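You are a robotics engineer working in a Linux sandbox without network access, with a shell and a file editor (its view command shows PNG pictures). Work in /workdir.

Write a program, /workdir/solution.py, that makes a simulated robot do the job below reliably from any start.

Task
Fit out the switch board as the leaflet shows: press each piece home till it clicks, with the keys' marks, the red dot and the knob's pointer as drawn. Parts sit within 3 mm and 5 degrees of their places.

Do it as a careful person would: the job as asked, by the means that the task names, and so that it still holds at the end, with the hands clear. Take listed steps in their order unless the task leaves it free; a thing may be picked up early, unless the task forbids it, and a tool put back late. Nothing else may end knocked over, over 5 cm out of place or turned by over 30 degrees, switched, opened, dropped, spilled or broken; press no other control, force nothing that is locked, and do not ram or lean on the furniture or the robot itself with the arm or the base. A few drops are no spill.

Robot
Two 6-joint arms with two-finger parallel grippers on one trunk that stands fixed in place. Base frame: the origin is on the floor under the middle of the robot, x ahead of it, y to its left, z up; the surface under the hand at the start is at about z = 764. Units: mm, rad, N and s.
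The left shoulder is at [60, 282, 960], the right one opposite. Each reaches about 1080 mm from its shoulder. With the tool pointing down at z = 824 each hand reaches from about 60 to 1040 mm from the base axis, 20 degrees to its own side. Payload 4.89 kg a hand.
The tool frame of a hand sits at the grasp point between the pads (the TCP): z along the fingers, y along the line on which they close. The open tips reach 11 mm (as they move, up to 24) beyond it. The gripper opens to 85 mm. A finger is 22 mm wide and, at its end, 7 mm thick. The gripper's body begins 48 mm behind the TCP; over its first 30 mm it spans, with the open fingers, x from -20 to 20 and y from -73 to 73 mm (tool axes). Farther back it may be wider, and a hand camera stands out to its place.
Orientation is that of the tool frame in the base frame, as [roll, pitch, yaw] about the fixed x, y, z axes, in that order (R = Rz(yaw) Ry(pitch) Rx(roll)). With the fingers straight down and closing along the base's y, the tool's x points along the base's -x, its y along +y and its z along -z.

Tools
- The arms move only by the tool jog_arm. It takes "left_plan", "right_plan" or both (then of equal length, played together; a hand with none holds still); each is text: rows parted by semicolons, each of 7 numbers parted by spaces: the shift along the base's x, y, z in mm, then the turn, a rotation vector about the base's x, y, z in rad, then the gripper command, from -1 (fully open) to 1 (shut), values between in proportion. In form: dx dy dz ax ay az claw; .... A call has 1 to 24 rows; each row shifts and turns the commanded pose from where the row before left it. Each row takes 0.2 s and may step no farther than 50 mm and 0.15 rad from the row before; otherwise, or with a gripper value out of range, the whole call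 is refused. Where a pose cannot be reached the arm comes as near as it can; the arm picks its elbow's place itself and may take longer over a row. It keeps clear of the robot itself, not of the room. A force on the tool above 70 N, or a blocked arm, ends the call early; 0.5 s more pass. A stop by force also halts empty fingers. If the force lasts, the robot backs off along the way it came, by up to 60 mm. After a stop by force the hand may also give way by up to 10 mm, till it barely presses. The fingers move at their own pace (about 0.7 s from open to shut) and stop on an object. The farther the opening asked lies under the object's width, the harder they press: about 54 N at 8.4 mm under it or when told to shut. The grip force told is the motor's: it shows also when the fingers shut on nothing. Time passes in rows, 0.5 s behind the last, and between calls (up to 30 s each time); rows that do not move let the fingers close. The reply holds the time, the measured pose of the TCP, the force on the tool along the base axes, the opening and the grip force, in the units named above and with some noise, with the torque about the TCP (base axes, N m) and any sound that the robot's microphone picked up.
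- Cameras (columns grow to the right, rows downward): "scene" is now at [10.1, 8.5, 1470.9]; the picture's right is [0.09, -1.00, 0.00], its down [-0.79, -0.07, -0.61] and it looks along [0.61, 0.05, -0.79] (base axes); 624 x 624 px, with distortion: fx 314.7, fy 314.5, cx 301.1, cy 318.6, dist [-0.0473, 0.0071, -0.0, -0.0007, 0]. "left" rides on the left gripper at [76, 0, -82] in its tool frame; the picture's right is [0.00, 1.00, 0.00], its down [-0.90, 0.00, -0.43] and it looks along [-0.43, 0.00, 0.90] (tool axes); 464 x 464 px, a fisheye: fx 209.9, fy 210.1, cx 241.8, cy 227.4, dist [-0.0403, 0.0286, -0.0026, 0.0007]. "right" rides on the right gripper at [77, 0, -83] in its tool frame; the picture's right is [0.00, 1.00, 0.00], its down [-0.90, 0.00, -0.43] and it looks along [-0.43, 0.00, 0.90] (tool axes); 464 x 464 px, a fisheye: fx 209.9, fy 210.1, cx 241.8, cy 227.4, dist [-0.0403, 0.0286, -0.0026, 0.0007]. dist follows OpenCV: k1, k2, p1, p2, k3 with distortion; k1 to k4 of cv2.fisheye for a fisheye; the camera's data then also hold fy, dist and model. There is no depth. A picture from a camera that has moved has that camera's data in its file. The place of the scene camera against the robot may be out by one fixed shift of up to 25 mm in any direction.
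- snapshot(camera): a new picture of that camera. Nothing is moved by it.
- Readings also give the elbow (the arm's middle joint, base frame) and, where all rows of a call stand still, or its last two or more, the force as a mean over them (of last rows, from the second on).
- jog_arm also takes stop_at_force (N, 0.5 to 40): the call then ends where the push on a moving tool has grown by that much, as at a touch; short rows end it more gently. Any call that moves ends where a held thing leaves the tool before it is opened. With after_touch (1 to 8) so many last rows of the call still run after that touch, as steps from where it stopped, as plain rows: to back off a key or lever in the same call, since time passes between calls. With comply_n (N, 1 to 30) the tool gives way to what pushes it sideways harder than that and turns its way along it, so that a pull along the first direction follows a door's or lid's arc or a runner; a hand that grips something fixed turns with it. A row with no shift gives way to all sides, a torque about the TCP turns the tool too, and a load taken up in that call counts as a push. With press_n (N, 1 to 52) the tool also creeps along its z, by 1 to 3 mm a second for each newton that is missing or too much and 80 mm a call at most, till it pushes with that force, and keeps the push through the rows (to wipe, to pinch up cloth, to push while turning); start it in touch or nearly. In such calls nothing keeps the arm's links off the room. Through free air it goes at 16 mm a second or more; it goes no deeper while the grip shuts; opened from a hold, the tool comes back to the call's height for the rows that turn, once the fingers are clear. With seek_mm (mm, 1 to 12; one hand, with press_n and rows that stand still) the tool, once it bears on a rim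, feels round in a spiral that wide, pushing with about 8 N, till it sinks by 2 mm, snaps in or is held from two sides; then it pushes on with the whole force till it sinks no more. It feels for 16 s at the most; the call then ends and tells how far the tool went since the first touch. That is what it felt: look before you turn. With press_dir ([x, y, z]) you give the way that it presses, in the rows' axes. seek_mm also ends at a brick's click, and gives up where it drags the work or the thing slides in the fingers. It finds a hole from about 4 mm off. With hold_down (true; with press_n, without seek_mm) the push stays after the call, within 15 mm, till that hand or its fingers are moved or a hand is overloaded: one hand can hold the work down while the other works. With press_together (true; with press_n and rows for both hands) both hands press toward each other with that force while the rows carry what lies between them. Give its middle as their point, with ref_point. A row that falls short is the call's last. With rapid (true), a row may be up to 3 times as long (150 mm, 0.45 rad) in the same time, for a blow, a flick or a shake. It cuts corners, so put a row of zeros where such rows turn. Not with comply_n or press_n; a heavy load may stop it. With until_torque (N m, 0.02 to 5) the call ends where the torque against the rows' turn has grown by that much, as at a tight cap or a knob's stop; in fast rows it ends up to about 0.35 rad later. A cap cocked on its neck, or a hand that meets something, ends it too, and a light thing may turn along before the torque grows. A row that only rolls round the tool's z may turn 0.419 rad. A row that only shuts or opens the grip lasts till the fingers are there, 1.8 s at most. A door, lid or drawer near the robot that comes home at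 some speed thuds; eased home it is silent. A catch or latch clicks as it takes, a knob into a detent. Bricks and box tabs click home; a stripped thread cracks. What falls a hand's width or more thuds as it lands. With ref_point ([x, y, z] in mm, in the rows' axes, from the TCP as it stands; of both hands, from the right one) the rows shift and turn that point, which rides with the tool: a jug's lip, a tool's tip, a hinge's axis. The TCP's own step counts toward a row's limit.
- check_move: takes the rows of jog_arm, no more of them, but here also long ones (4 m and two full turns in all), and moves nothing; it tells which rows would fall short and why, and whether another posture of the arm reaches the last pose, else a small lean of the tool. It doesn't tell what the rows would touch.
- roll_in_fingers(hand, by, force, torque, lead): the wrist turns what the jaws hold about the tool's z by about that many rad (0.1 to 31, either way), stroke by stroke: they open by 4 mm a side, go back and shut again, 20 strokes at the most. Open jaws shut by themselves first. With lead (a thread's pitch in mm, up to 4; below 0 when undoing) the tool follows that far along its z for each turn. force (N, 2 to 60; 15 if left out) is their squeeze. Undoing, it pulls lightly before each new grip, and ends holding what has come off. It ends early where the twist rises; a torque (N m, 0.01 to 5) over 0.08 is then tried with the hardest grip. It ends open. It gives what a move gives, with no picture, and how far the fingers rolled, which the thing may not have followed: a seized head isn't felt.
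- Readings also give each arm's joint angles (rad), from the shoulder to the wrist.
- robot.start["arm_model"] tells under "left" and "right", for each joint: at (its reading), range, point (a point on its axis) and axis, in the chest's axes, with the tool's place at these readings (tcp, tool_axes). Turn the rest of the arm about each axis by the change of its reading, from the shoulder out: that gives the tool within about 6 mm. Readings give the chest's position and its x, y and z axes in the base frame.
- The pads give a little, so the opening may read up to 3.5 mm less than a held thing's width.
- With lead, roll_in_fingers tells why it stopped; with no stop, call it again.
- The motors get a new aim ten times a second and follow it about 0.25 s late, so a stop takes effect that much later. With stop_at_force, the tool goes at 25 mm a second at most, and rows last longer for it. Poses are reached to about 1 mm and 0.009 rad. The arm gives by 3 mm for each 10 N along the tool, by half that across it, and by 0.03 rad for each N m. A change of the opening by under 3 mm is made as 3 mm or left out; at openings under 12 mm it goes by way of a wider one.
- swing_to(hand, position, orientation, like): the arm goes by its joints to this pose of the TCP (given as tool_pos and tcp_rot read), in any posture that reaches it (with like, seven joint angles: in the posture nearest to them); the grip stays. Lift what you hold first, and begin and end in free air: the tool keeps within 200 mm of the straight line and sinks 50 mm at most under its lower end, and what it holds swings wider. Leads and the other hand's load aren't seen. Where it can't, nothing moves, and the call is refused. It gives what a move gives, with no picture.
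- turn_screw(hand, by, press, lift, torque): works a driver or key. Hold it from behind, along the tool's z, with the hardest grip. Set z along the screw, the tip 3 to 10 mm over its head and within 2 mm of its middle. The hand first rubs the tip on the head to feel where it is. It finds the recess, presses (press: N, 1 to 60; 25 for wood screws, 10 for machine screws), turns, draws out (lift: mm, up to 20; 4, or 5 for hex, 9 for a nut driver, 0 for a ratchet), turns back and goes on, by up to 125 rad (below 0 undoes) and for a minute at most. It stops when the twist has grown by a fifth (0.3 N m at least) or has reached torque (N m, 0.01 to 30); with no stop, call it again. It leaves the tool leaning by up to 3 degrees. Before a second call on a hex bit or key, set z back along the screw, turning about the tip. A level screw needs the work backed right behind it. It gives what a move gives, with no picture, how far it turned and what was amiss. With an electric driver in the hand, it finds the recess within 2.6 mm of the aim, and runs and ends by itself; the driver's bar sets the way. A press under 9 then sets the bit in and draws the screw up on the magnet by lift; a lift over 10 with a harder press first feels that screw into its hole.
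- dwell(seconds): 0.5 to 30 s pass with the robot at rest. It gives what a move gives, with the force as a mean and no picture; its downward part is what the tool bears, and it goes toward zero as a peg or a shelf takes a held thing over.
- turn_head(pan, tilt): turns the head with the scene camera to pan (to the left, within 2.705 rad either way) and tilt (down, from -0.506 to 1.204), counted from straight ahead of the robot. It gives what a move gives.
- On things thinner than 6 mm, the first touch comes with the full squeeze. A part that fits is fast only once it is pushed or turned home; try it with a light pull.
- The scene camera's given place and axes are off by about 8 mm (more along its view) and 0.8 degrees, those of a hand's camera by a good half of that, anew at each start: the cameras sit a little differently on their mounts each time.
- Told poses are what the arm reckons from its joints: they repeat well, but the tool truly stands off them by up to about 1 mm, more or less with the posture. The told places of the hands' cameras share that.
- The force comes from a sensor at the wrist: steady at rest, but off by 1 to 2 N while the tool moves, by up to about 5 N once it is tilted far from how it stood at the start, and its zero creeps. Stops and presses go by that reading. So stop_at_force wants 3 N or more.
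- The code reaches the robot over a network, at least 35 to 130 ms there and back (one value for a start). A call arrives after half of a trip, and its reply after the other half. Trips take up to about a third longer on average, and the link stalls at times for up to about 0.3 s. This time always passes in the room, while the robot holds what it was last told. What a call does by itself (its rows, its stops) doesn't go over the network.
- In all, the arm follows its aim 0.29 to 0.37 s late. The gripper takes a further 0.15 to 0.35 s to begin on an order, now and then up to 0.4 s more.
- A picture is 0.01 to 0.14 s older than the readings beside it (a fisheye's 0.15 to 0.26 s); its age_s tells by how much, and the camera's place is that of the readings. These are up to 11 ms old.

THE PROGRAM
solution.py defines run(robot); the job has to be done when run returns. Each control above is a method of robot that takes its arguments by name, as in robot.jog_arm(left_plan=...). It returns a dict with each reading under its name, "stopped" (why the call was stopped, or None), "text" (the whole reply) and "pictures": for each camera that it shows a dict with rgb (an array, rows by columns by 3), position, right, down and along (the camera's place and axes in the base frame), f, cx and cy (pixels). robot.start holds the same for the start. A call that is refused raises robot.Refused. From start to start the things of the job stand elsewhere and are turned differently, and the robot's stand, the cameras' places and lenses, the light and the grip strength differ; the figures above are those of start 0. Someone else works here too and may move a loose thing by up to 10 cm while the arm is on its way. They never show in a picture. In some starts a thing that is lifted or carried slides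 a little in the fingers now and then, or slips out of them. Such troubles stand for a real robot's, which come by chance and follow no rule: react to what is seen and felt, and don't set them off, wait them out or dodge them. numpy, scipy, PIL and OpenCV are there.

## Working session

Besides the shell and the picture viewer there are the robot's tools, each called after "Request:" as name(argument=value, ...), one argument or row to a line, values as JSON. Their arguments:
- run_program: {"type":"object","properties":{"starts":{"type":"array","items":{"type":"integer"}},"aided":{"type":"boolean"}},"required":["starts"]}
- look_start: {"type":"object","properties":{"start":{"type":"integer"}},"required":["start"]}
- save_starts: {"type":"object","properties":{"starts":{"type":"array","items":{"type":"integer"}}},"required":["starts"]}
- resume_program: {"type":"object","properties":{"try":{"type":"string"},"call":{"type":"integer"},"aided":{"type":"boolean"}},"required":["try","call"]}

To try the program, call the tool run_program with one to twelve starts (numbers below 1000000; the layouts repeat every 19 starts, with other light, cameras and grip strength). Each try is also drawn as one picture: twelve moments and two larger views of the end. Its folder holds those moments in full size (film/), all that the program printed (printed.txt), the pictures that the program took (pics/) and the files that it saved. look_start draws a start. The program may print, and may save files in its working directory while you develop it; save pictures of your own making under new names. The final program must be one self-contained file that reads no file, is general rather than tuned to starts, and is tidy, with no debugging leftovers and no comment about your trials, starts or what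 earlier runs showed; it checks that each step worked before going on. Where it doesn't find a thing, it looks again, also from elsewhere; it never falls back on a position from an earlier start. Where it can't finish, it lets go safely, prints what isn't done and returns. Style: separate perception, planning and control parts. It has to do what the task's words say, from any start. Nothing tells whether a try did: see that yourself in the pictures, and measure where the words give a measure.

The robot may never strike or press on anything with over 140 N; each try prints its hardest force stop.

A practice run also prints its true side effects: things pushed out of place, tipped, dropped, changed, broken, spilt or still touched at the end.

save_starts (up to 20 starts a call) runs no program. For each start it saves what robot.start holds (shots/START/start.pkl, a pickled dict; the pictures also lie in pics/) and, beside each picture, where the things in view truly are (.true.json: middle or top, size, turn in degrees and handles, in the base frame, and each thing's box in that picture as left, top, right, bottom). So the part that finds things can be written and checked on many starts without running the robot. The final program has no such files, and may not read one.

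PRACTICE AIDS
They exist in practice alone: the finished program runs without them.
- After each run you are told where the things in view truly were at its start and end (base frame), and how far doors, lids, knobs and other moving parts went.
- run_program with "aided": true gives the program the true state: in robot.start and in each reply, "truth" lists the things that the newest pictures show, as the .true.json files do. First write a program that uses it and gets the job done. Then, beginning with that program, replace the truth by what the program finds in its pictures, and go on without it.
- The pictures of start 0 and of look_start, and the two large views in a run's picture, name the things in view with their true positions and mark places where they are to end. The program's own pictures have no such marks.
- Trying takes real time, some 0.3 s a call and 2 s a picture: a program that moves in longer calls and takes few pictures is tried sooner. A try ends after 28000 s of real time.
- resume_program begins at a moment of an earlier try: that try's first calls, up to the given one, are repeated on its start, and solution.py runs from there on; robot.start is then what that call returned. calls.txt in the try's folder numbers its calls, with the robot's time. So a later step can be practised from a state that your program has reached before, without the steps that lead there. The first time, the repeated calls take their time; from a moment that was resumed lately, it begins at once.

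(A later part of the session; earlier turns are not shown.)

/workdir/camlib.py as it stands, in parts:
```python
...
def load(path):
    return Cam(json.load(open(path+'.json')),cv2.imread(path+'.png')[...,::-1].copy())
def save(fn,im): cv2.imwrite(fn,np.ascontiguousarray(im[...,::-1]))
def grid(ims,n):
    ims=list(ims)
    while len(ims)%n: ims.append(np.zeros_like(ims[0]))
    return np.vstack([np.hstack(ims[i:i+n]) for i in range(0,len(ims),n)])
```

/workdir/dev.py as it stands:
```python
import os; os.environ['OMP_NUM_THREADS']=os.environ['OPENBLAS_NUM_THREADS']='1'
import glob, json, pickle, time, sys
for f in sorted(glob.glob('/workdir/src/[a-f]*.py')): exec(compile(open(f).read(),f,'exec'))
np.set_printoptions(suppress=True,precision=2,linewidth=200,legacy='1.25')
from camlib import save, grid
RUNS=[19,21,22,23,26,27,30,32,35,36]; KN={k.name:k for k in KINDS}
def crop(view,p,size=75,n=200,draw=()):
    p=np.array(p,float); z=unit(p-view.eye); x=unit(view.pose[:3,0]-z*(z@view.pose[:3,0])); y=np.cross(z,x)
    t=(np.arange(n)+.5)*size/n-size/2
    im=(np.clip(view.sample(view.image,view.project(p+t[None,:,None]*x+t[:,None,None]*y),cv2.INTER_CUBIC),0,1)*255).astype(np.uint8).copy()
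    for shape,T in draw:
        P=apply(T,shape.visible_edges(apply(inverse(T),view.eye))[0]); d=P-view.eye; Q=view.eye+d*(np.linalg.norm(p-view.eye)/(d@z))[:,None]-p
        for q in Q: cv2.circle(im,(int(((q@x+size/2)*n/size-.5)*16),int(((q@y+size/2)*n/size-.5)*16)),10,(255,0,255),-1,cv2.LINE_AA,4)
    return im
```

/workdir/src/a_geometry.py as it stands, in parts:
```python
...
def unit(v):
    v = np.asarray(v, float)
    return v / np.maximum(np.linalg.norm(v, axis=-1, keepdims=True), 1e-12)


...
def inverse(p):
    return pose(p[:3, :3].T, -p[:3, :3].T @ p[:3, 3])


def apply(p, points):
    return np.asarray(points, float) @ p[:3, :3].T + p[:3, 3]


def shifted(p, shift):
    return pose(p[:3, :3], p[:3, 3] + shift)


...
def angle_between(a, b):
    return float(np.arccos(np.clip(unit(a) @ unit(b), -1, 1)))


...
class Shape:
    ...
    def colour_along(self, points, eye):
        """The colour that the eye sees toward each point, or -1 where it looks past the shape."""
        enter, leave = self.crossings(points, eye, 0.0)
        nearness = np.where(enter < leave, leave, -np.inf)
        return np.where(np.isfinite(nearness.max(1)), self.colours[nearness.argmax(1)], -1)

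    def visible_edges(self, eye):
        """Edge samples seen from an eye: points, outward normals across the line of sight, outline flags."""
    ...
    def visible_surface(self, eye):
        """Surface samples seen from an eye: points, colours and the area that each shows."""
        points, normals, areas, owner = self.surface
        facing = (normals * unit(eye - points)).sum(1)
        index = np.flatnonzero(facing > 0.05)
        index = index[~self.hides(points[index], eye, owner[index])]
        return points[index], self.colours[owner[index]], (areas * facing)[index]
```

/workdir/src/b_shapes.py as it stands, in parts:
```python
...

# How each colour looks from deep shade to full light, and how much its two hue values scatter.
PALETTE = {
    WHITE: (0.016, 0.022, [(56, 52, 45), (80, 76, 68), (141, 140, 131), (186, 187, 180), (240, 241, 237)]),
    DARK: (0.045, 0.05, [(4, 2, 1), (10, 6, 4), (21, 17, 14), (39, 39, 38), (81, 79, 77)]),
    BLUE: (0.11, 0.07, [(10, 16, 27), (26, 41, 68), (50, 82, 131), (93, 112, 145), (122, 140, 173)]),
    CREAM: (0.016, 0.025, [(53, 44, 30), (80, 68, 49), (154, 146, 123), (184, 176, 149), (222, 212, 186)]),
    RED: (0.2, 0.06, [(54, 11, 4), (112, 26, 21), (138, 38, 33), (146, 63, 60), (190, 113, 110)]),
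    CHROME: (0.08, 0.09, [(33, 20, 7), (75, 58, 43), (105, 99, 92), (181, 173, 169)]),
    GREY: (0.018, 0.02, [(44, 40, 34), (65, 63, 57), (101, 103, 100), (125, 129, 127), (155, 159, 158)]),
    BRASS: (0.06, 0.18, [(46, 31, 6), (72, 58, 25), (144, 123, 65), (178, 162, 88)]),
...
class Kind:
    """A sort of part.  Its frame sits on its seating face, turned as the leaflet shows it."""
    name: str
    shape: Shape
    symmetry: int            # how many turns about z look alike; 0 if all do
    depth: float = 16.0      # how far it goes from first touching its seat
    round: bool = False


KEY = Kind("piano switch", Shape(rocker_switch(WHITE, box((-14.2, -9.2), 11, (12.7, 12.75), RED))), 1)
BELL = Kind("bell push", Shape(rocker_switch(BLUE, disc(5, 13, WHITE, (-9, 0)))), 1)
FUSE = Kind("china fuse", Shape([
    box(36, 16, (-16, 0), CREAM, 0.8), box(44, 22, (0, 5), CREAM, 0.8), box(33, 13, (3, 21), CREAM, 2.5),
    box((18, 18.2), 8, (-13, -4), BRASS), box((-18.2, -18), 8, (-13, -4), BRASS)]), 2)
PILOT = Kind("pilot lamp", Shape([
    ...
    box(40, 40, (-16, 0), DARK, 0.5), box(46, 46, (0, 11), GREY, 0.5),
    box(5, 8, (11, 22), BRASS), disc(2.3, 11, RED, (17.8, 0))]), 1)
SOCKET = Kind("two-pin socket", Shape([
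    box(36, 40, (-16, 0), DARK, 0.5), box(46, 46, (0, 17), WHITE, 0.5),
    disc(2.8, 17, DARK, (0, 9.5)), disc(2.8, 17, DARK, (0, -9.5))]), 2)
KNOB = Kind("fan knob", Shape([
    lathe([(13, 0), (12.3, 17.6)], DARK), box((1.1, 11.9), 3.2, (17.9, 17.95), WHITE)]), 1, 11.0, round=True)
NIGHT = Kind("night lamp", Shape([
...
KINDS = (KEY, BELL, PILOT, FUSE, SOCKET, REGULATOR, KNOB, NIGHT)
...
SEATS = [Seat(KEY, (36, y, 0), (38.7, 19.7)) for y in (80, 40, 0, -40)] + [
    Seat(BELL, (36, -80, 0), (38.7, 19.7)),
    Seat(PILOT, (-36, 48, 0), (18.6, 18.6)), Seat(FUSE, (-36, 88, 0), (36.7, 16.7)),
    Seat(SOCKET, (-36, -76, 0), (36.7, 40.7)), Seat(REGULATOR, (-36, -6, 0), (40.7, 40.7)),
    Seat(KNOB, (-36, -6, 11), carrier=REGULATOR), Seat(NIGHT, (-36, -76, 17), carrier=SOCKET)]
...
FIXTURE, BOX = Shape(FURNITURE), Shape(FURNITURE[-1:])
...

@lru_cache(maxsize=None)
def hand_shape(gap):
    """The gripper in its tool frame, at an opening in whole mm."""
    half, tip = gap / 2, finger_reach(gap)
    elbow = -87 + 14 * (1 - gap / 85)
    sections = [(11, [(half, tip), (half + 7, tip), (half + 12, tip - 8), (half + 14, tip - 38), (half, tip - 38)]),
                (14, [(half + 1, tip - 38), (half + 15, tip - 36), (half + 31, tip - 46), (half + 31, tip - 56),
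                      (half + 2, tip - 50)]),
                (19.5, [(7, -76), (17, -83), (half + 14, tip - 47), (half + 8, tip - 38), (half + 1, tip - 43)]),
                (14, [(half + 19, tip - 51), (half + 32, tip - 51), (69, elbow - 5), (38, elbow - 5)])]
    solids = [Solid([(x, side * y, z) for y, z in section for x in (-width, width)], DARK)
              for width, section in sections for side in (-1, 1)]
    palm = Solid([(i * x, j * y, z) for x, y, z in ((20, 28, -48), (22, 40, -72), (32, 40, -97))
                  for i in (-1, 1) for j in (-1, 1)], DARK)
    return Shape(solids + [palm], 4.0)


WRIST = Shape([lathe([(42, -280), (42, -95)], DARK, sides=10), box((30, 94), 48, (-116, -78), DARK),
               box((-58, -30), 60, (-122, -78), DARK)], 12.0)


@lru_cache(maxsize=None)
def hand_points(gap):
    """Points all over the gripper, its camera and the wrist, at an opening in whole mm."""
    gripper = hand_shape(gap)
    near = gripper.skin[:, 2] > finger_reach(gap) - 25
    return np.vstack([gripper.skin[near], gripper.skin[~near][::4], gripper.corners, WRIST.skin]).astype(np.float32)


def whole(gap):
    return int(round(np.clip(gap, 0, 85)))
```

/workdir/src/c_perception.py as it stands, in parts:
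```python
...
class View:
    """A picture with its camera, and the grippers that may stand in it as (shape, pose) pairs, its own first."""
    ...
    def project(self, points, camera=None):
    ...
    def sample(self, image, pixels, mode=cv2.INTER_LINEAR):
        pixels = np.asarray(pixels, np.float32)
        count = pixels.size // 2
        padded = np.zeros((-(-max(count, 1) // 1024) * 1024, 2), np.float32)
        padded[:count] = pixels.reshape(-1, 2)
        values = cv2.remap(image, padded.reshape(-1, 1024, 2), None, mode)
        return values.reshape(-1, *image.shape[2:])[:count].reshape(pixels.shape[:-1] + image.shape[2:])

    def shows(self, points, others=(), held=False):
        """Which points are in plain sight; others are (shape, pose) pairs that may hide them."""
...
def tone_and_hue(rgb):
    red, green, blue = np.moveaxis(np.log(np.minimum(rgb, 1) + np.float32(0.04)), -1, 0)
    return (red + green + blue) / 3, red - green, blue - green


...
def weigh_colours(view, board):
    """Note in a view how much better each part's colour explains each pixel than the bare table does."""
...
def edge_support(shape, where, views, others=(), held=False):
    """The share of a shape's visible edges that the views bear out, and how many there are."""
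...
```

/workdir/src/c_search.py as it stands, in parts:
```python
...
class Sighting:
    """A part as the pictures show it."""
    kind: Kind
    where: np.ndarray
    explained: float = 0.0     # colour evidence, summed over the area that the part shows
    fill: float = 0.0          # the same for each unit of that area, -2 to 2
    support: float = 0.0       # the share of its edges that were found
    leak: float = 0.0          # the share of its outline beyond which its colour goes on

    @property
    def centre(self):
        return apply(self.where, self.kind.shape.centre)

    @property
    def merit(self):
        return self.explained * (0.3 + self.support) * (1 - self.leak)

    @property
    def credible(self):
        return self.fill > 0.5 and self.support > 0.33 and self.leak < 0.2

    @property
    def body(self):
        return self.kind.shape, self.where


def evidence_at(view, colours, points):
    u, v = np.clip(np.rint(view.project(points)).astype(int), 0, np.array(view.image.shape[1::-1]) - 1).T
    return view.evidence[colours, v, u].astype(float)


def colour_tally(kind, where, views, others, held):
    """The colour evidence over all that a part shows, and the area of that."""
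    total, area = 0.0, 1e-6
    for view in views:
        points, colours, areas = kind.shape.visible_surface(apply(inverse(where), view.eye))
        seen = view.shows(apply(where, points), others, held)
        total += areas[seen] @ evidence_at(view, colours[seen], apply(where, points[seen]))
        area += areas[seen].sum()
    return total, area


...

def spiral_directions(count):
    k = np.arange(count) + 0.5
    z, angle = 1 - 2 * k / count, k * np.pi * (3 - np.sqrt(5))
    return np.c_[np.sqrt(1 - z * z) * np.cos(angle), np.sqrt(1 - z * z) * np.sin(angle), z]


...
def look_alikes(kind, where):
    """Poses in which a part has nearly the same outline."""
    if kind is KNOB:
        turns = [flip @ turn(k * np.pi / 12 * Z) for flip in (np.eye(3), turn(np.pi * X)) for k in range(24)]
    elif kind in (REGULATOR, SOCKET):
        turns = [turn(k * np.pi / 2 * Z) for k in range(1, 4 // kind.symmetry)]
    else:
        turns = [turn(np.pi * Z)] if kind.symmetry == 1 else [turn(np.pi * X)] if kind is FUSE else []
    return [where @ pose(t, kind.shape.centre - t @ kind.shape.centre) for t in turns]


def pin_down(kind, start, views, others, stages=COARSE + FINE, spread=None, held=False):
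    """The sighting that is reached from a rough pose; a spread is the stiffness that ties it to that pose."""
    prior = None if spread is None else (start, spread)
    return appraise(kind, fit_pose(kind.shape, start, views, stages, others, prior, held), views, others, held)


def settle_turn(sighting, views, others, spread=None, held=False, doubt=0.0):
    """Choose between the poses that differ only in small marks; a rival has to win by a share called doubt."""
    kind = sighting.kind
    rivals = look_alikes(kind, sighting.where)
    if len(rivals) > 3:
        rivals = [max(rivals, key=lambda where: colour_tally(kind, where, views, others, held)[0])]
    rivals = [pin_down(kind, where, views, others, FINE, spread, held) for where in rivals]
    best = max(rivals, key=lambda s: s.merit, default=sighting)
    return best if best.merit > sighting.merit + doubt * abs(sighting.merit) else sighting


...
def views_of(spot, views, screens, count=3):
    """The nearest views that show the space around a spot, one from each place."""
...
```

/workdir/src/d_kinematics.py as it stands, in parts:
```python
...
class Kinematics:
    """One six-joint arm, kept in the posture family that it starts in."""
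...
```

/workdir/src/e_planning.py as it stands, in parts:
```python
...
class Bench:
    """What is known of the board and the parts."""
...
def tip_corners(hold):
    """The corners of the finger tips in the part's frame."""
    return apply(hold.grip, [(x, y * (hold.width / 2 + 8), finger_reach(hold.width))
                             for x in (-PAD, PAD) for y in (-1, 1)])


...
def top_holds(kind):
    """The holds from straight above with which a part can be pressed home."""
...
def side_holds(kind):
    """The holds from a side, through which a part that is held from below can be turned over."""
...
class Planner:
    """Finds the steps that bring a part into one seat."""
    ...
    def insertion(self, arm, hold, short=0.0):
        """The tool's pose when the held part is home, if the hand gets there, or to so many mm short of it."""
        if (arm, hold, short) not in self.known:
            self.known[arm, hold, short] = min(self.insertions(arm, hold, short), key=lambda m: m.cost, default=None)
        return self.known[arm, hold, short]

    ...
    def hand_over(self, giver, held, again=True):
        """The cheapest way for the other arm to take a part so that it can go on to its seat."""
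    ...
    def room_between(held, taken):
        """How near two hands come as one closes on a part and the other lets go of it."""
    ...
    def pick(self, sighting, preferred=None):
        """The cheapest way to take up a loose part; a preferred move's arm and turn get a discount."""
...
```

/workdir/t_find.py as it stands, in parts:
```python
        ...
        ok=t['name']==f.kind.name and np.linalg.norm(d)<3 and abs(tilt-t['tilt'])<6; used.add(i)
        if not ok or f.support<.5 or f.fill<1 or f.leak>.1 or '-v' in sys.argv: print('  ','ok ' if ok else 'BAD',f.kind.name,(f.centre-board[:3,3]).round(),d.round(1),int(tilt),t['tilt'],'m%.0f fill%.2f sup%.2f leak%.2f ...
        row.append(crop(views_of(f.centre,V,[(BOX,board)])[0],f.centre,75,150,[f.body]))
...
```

```bash
cd /workdir && cat > t_x.py <<'EOF'
from dev import *
cal=pickle.load(open('calib.pkl','rb')); ims=[]
pal=np.array([(255,255,255),(120,0,160),(0,90,255),(255,200,90),(255,0,0),(0,0,0),(0,220,220),(255,255,0),(0,160,0),(130,255,130)])
for s,p in ((27,(-207,12,-37)),(32,(-169,-85,-33)),(36,(-72,-160,-31)),(35,(-173,258,-30)),(36,(-229,154,-38)),(30,(-111,81,-28))):
    log=pickle.load(open(f'runs/007_start{s}/log.pkl','rb')); board=cal[s]['bleft']; p=apply(board,p)
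    V=[View(v['pic'],cal[s][v['side']],[(hand_shape(whole(v['gap'])),v['tool'])]) for v in log['views']]
    F=[(KN[k].shape,w) for k,w in pickle.load(open(f'found{s}.pkl','rb'))[1] if np.linalg.norm(w[:3,3]-p)<30]
    N=views_of(p,V,[(BOX,board)]); row=[]
    for v in N:
        weigh_colours(v,board); row.append(crop(v,p,75,200,())); row.append(crop(v,p,75,200,F))
        e=v.evidence.astype(np.float32); e[CHROME]=-2; v.image=(pal[e.argmax(0)]*np.clip(e.max(0)/2,0,1)[...,None]/255).astype(np.float32); row.append(crop(v,p,75,200))
    ims+=(row+[np.zeros((200,200,3),np.uint8)]*9)[:9]
save('pics/a.png',grid(ims,9))
EOF
python3 t_x.py
```

```text
(no output)
```

View /workdir/pics/a.png

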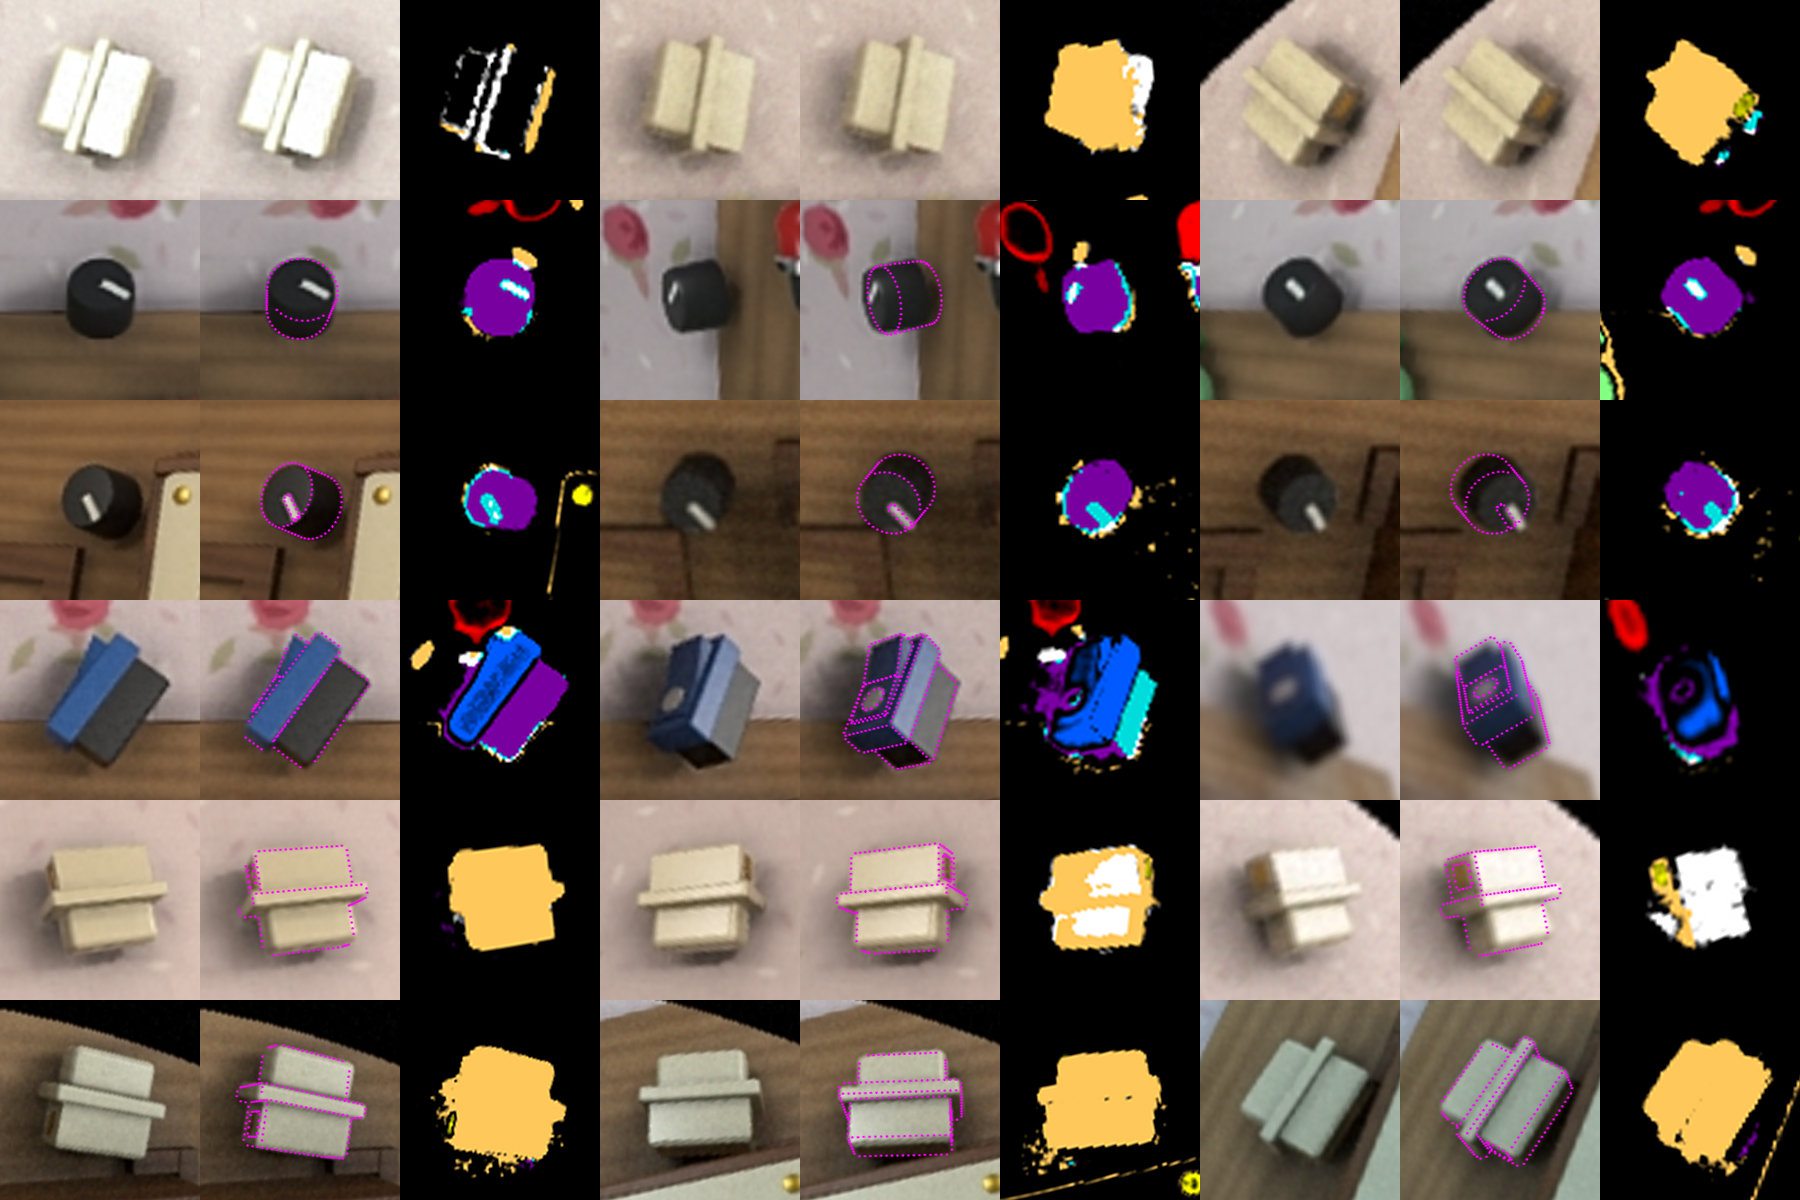

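```bash
cd /workdir && df -h . | tail -1 && python3 - <<'EOF'
s=open('src/b_shapes.py').read()
s=s.replace("(186, 187, 180), (240, 241, 237)]","(186, 187, 180), (280, 280, 277)]")
s=s.replace("(39, 39, 38), (81, 79, 77)]","(39, 39, 38), (100, 99, 97)]")
s=s.replace("BLUE: (0.11, 0.07,","BLUE: (0.13, 0.11,")
s=s.replace("(184, 176, 149), (222, 212, 186)]","(184, 176, 149),\n                           (218, 210, 188), (290, 285, 270)]")
s=s.replace("(125, 129, 127), (155, 159, 158)]","(125, 129, 127), (180, 184, 183)]")
s=s.replace("# How each colour looks from deep shade to full light,","# How each colour looks from deep shade to glare,")
s=s.replace("    round: bool = False\n","    round: bool = False\n    marks: int = 0           # how many of its solids, from the last, are marks on a face\n")
s=s.replace("(12.7, 12.75), RED))), 1)","(12.7, 12.75), RED))), 1, marks=1)").replace("(-9, 0)))), 1)","(-9, 0)))), 1, marks=1)")
s=s.replace("(-13, -4), BRASS)]), 2)","(-13, -4), BRASS)]), 2, marks=2)").replace("(17.8, 0))]), 1)","(17.8, 0))]), 1, marks=1)")
s=s.replace("(0, -9.5))]), 2)","(0, -9.5))]), 2, marks=2)").replace("1, 11.0, round=True)","1, 11.0, round=True, marks=1)")
open('src/b_shapes.py','w').write(s)
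s=open('src/c_search.py').read()
s=s.replace('''colour goes on
''','''colour goes on
    marked: float = 0.0        # above 0 where its marks show as they should, below where they are missing
''')
s=s.replace("return self.explained * (0.3 + self.support) * (1 - self.leak)","return self.explained * (0.3 + self.support) * (1 - self.leak) * (1 + 0.6 * self.marked)")
a=s.index('def colour_tally'); b=s.index('def spiral_directions')
s=s[:a]+'''@lru_cache(maxsize=None)
def mark_samples(kind):
    """Points on a part's marks and on the face around them, their normal, and the step in colour between the two."""
    points, normals, _, owner = kind.shape.surface
    samples = []
    for index in range(len(kind.shape.solids) - kind.marks, len(kind.shape.solids)):
        mark = kind.shape.solids[index]
        normal = np.eye(3)[np.ptp(mark.points, axis=0).argmin()]
        normal = normal * np.sign(normal @ (mark.points.mean(0) - kind.shape.centre))
        facing = normals @ normal > 0.9
        on = points[facing & (owner == index)]
        on = 0.75 * on + 0.25 * on.mean(0)
        apart = np.linalg.norm(points[:, None] - on, axis=2).min(1)
        around = facing & (owner != index) & (apart > 2.5) & (apart < 5.5)
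        shades = [PALETTE[colour][2] for colour in (mark.colour, kind.shape.colours[owner[around][0]])]
        step = np.subtract(*(tone_and_hue(np.array(s[len(s) // 2]) / 255) for s in shades)) * (1, 2, 2)
        samples.append((on, points[around], normal, step * (1, 2, 2) / (step @ step)))
    return samples


def mark_contrast(kind, where, views, others, held):
    """How clearly a part's marks stand out where they should: 0.5 at best, below 0 where they are missing."""
    total, weight = 0.0, 0.25
    for view, (on, around, normal, step) in itertools.product(views, mark_samples(kind)):
        on, around = apply(where, on), apply(where, around)
        facing = unit(view.eye - on[0]) @ where[:3, :3] @ normal
        if facing > 0.25:
            hiding = [*others, (kind.shape, shifted(where, -0.9 * where[:3, :3] @ normal))]
            on, around = (p[view.shows(p, hiding, held)] for p in (on, around))
            if len(on) > 3 and len(around) > 5:
                inner, outer = (np.array(tone_and_hue(view.sample(view.image, view.project(p)))) for p in (on, around))
                total += facing * np.clip((inner.mean(1) - np.median(outer, axis=1)) @ step - 0.2, -0.25, 0.5)
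                weight += facing
    return total / weight


def appraise(kind, where, views, others=(), held=False):
    """How well a part at a pose agrees with the views."""
    total, area, leaks = 0.0, 1e-6, [[]]
    for view in views:
        eye = apply(inverse(where), view.eye)
        points, colours, areas = kind.shape.visible_surface(eye)
        seen = view.shows(apply(where, points), others, held)
        total += areas[seen] @ evidence_at(view, colours[seen], apply(where, points[seen]))
        area += areas[seen].sum()
        points, _, out, _ = kind.shape.visible_edges(eye)
        inner, beyond = kind.shape.colour_along(points - out, eye), points + 3 * out
        rim = (inner >= 0) & (kind.shape.colour_along(beyond, eye) < 0) & view.shows(apply(where, beyond), others, held)
        leaks.append(evidence_at(view, inner[rim], apply(where, beyond[rim])) > 0.5)
    leaks = np.concatenate(leaks)
    return Sighting(kind, where, total / len(views), total / area,
                    edge_support(kind.shape, where, views, others, held)[0], leaks.sum() / max(len(leaks), 1),
                    mark_contrast(kind, where, views, others, held))


'''+s[b:]
s=s.replace('''    if len(rivals) > 3:
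        rivals = [max(rivals, key=lambda where: colour_tally(kind, where, views, others, held)[0])]
    rivals = [pin_down(kind, where, views, others, FINE, spread, held) for where in rivals]
''','''    if kind is KNOB:
        rivals = [max(side, key=lambda where: mark_contrast(kind, where, views, others, held))
                  for side in (rivals[:24], rivals[24:])]
    rivals = [pin_down(kind, where, views, others, WIDE[2:], spread, held) for where in rivals]
''')
open('src/c_search.py','w').write(s)
EOF
sed -i "s/'m%.0f fill%.2f sup%.2f leak%.2f'%(f.merit,f.fill,f.support,f.leak)/'m%.0f fill%.2f sup%.2f leak%.2f mk%.2f'%(f.merit,f.fill,f.support,f.leak,f.marked)/; s/or f.leak>.1 or/or f.leak>.1 or f.marked<-.03 or/" t_find.py
(python3 t_find.py 19 21 22 23 26 > /tmp/o1 2>&1 &  python3 t_find.py 27 30 32 35 36; wait; cat /tmp/o1)
```

```text
/dev/vda        252G  1.8G   80G   3% /
start 27 10 1.9 11.0
   ok  fan knob [-130. -166.  -31.] [ 0.5 -0.   0.2] 0 0 m681 fill0.91 sup0.67 leak0.00 mk0.35
   MISS china fuse [-207.   12.  -37.] 90
start 30 11 1.7 13.4
   ok  piano switch [161. -48. -30.] [ 0.5  0.6 -1.4] 90 90 m1734 fill1.60 sup0.66 leak0.19 mk0.17
   BAD china fuse [-111.   81.  -28.] [-0.9 -1.3  1.2] 98 90 m1509 fill1.73 sup0.53 leak0.08 mk0.12
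   ok  pilot lamp [-107.  241.  -22.] [-1.9  0.6  0.3] 4 0 m431 fill0.87 sup0.66 leak0.04 mk0.00
start 32 11 1.8 8.4
start 35 11 1.7 9.9
   ok  bell push [-173.  258.  -30.] [-0.3  0.1  0.1] 88 92 m937 fill0.85 sup0.59 leak0.00 mk0.17
   ok  pilot lamp [-105.  240.  -20.] [-0.4 -0.1  1.8] 5 0 m446 fill0.90 sup0.67 leak0.05 mk0.00
start 36 13 1.8 14.1
   BAD piano switch [ 157. -120.  -27.] [-0.2 -1.7  1.3] 83 90 m1130 fill1.48 sup0.47 leak0.16 mk0.00
   BAD fan knob [ -72. -163.  -35.] [ 0.3 -3.7 -3.3] 3 0 m1013 fill1.34 sup0.70 leak0.00 mk0.42
   BAD two-pin socket [197. 201. -21.] [56.8 42.2  7.7] 116 90 m520 fill0.85 sup0.38 leak0.18 mk-0.10
   BAD piano switch [ 209. -172.  -30.] [65.2 29.8 -9. ] 39 0 m495 fill1.05 sup0.36 leak0.16 mk-0.18
start 19 11 1.8 11.3
start 21 12 1.6 11.1
   ok  china fuse [-139.   59.  -29.] [ 0.8 -0.4  0.5] 89 90 m1495 fill1.73 sup0.44 leak0.01 mk0.24
   ok  night lamp [-125.  -95.  -28.] [0.4 0.6 0.2] 86 88 m1435 fill1.57 sup0.50 leak0.00 mk0.00
   ok  piano switch [152. 212. -27.] [-0.  -0.3  1.3] 89 90 m1293 fill1.28 sup0.63 leak0.02 mk-0.11
   BAD two-pin socket [217. -36. -23.] [ 41.1 207.2   4.1] 59 15 m452 fill0.68 sup0.35 leak0.18 mk0.00
   BAD fan knob [-131. -284.  -36.] [ 0.4 -2.3 -4.1] 146 0 m435 fill0.92 sup0.55 leak0.00 mk0.00
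start 22 11 1.8 10.2
   ok  piano switch [142. 238. -28.] [-0.1  0.   0.1] 89 90 m1620 fill1.37 sup0.69 leak0.00 mk-0.03
start 23 11 1.8 11.3
start 26 11 1.7 7.7
   ok  pilot lamp [-220.  219.  -35.] [-1.1 -1.7  0.3] 97 100 m447 fill0.91 sup0.53 leak0.08 mk0.00
```

```bash
cd /workdir && cat > t_plan.py <<'EOF'
from dev import *
for k in KINDS:
    t=time.time(); T=top_holds(k); S=side_holds(k)
    print(k.name,len(T),len(S),round(time.time()-t,2),[(round(h.width,1),round(tip_corners(h)[0,2],1),round(h.firmness,2)) for h in T[:6]], len(k.shape.skin))
print(len(hand_points(40)))
for s in map(int,sys.argv[1:]):
    log=pickle.load(open(f'runs/007_start{s}/log.pkl','rb')); board,F=pickle.load(open(f'found{s}.pkl','rb'))
    arms=[Kinematics(log['start'],x) for x in('left','right')]; B=Bench(board); B.loose=[Sighting(KN[k],w) for k,w in F]
    print('start',s)
    for seat in SEATS:
        c=[x for x in B.loose if x.kind is seat.kind]
        if c:
            x=c[0]; t=time.time(); P=Planner(B,arms,seat); m=P.pick(x); t=time.time()-t
            line=f'  {seat.kind.name:15s} {(x.centre-board[:3,3]).round()} tilt {np.degrees(angle_between(x.where[:3,2],Z)):.0f} t{t:.1f} '
            if m is None: line+='NO PLAN'
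            else:
                line+=f"{'LR'[arms.index(m.arm)]} cost {m.cost:.2f} w{m.hold.width:.0f}/{m.opening:.0f} firm {m.hold.firmness:.2f} skew {m.hold.skew:.2f} toollean {angle_between(m.tool[:3,2],-Z):.2f} lean {m.hold.lean:.2f}"
                if not P.insertion(m.arm,m.hold):
                    h=P.hand_over(m.arm,m.hold); line+=' STAGE' if h is None else f' -> w{h.hold.width:.0f} firm {h.hold.firmness:.2f} room {P.room_between(m.hold,h.hold):.1f}'
            print(line); B.loose.remove(x)
        B.filled.append(seat)
EOF
python3 t_plan.py 19 26
```

```text
piano switch 12 32 0.05 [(44.0, 3.3, 0.52), (44.0, 3.3, 0.52), (24.0, 3.3, 0.5), (24.0, 3.3, 0.5), (44.0, 4.8, 0.35), (44.0, 4.8, 0.35)] 1734
bell push 12 32 0.04 [(44.0, 3.3, 0.52), (44.0, 3.3, 0.52), (24.0, 3.3, 0.5), (24.0, 3.3, 0.5), (44.0, 4.8, 0.35), (44.0, 4.8, 0.35)] 1754
pilot lamp 24 32 0.04 [(21.4, 5.5, 0.3), (21.4, 5.5, 0.3), (21.4, 5.5, 0.29), (21.4, 5.5, 0.29), (21.4, 5.5, 0.28), (21.4, 5.5, 0.28)] 1437
china fuse 20 32 0.03 [(13.0, 8.0, 0.9), (13.0, 8.0, 0.9), (13.0, 9.5, 0.75), (13.0, 9.5, 0.75), (33.0, 8.0, 0.61), (33.0, 8.0, 0.61)] 1490
two-pin socket 32 32 0.07 [(46.0, 4.0, 0.98), (46.0, 4.0, 0.98), (46.0, 4.0, 0.98), (46.0, 4.0, 0.98), (46.0, 5.5, 0.98), (46.0, 5.5, 0.98)] 2765
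fan regulator 12 32 0.06 [(46.0, 3.0, 0.58), (46.0, 3.0, 0.58), (46.0, 3.0, 0.58), (46.0, 3.0, 0.58), (46.0, 4.5, 0.39), (46.0, 4.5, 0.39)] 2583
fan knob 86 32 0.02 [(25.8, 1.9, 0.54), (25.8, 1.9, 0.54), (25.8, 1.9, 0.54), (25.8, 1.9, 0.54), (25.9, 1.9, 0.53), (25.9, 1.9, 0.53)] 928
night lamp 32 32 0.05 [(34.0, 2.5, 0.99), (34.0, 2.5, 0.99), (34.0, 4.0, 0.99), (34.0, 4.0, 0.99), (34.0, 5.5, 0.93), (34.0, 5.5, 0.93)] 2079
2060
start 19
  piano switch    [  9. 138. -28.] tilt 78 t0.9 L cost 2.21 w44/58 firm 0.87 skew 0.00 toollean 0.00 lean 1.35 -> w24 firm 0.50 room 10.4
  piano switch    [ 75. 295. -22.] tilt 0 t0.8 L cost 0.99 w44/58 firm 0.70 skew 0.00 toollean 0.00 lean 0.00
  piano switch    [ 128. -127.  -27.] tilt 90 t3.4 R cost 3.15 w44/58 firm 1.00 skew 0.00 toollean 0.00 lean 1.57 -> w24 firm 0.50 room 11.0
  piano switch    [-181.  281.  -31.] tilt 78 t2.6 L cost 2.30 w38/52 firm 0.72 skew 0.00 toollean 0.20 lean 1.36 -> w44 firm 0.52 room 5.6
  bell push       [-19. 240. -23.] tilt 0 t0.8 L cost 0.94 w44/58 firm 0.70 skew 0.00 toollean 0.00 lean 0.00
  pilot lamp      [155. 258. -27.] tilt 89 t2.7 L cost 3.57 w18/24 firm 0.42 skew 0.00 toollean 0.00 lean 1.55 -> w21 firm 0.30 room 6.0
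  china fuse      [-154.   19.  -29.] tilt 90 t0.8 L cost 2.02 w44/58 firm 0.58 skew 0.00 toollean 0.00 lean 1.57 -> w13 firm 0.90 room 11.0
  two-pin socket  [ 134. -217.  -23.] tilt 0 t0.7 R cost 0.44 w46/60 firm 0.99 skew 0.00 toollean 0.00 lean 0.00
  fan regulator   [-123.  -72.  -21.] tilt 0 t3.8 R cost 1.26 w46/60 firm 0.58 skew 0.00 toollean 0.00 lean 0.00
  fan knob        [ -53. -152.  -31.] tilt 0 t1.4 R cost 1.48 w26/40 firm 0.50 skew 0.00 toollean 0.00 lean 0.00
  night lamp      [  80. -245.   -8.] tilt 0 t0.4 R cost 0.42 w34/48 firm 0.99 skew 0.00 toollean 0.00 lean 0.00
start 26
  piano switch    [155. 195. -29.] tilt 90 t1.1 L cost 2.14 w38/52 firm 0.85 skew 0.00 toollean 0.00 lean 1.57 -> w44 firm 0.52 room 6.4
  piano switch    [135. 300. -29.] tilt 90 t1.1 L cost 2.11 w38/52 firm 0.85 skew 0.00 toollean 0.00 lean 1.57 -> w44 firm 0.52 room 6.4
  piano switch    [-21. 296. -23.] tilt 0 t1.3 L cost 0.90 w44/58 firm 0.70 skew 0.00 toollean 0.00 lean 0.00
  piano switch    [144. 121. -29.] tilt 90 t1.9 L cost 2.13 w38/52 firm 0.85 skew 0.00 toollean 0.00 lean 1.57 -> w44 firm 0.52 room 6.4
  bell push       [-20. 239. -24.] tilt 0 t1.3 L cost 0.91 w44/58 firm 0.69 skew 0.00 toollean 0.00 lean 0.00
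  pilot lamp      [-220.  219.  -35.] tilt 97 t6.5 L cost 3.09 w18/32 firm 0.46 skew 0.00 toollean 0.13 lean 1.57 -> w21 firm 0.30 room 5.8
  china fuse      [-174.   41.  -32.] tilt 72 t0.5 L cost 2.11 w44/58 firm 0.57 skew 0.00 toollean 0.15 lean 1.24 -> w13 firm 0.90 room 8.9
  two-pin socket  [-138. -259.  -23.] tilt 0 t0.7 R cost 0.28 w46/60 firm 0.99 skew 0.00 toollean 0.00 lean 0.00
  fan regulator   [ 173. -223.  -22.] tilt 18 t2.1 R cost 4.50 w46/60 firm 0.99 skew 0.00 toollean 0.13 lean 0.29 STAGE
  fan knob        [-173. -157.  -35.] tilt 29 t2.0 R cost 1.75 w26/40 firm 0.51 skew 0.00 toollean 0.50 lean 0.00
  night lamp      [ -84. -190.  -28.] tilt 86 t7.5 R cost 2.12 w34/48 firm 0.97 skew 0.00 toollean 0.05 lean 1.50 -> w26 firm 0.47 room 6.0
```

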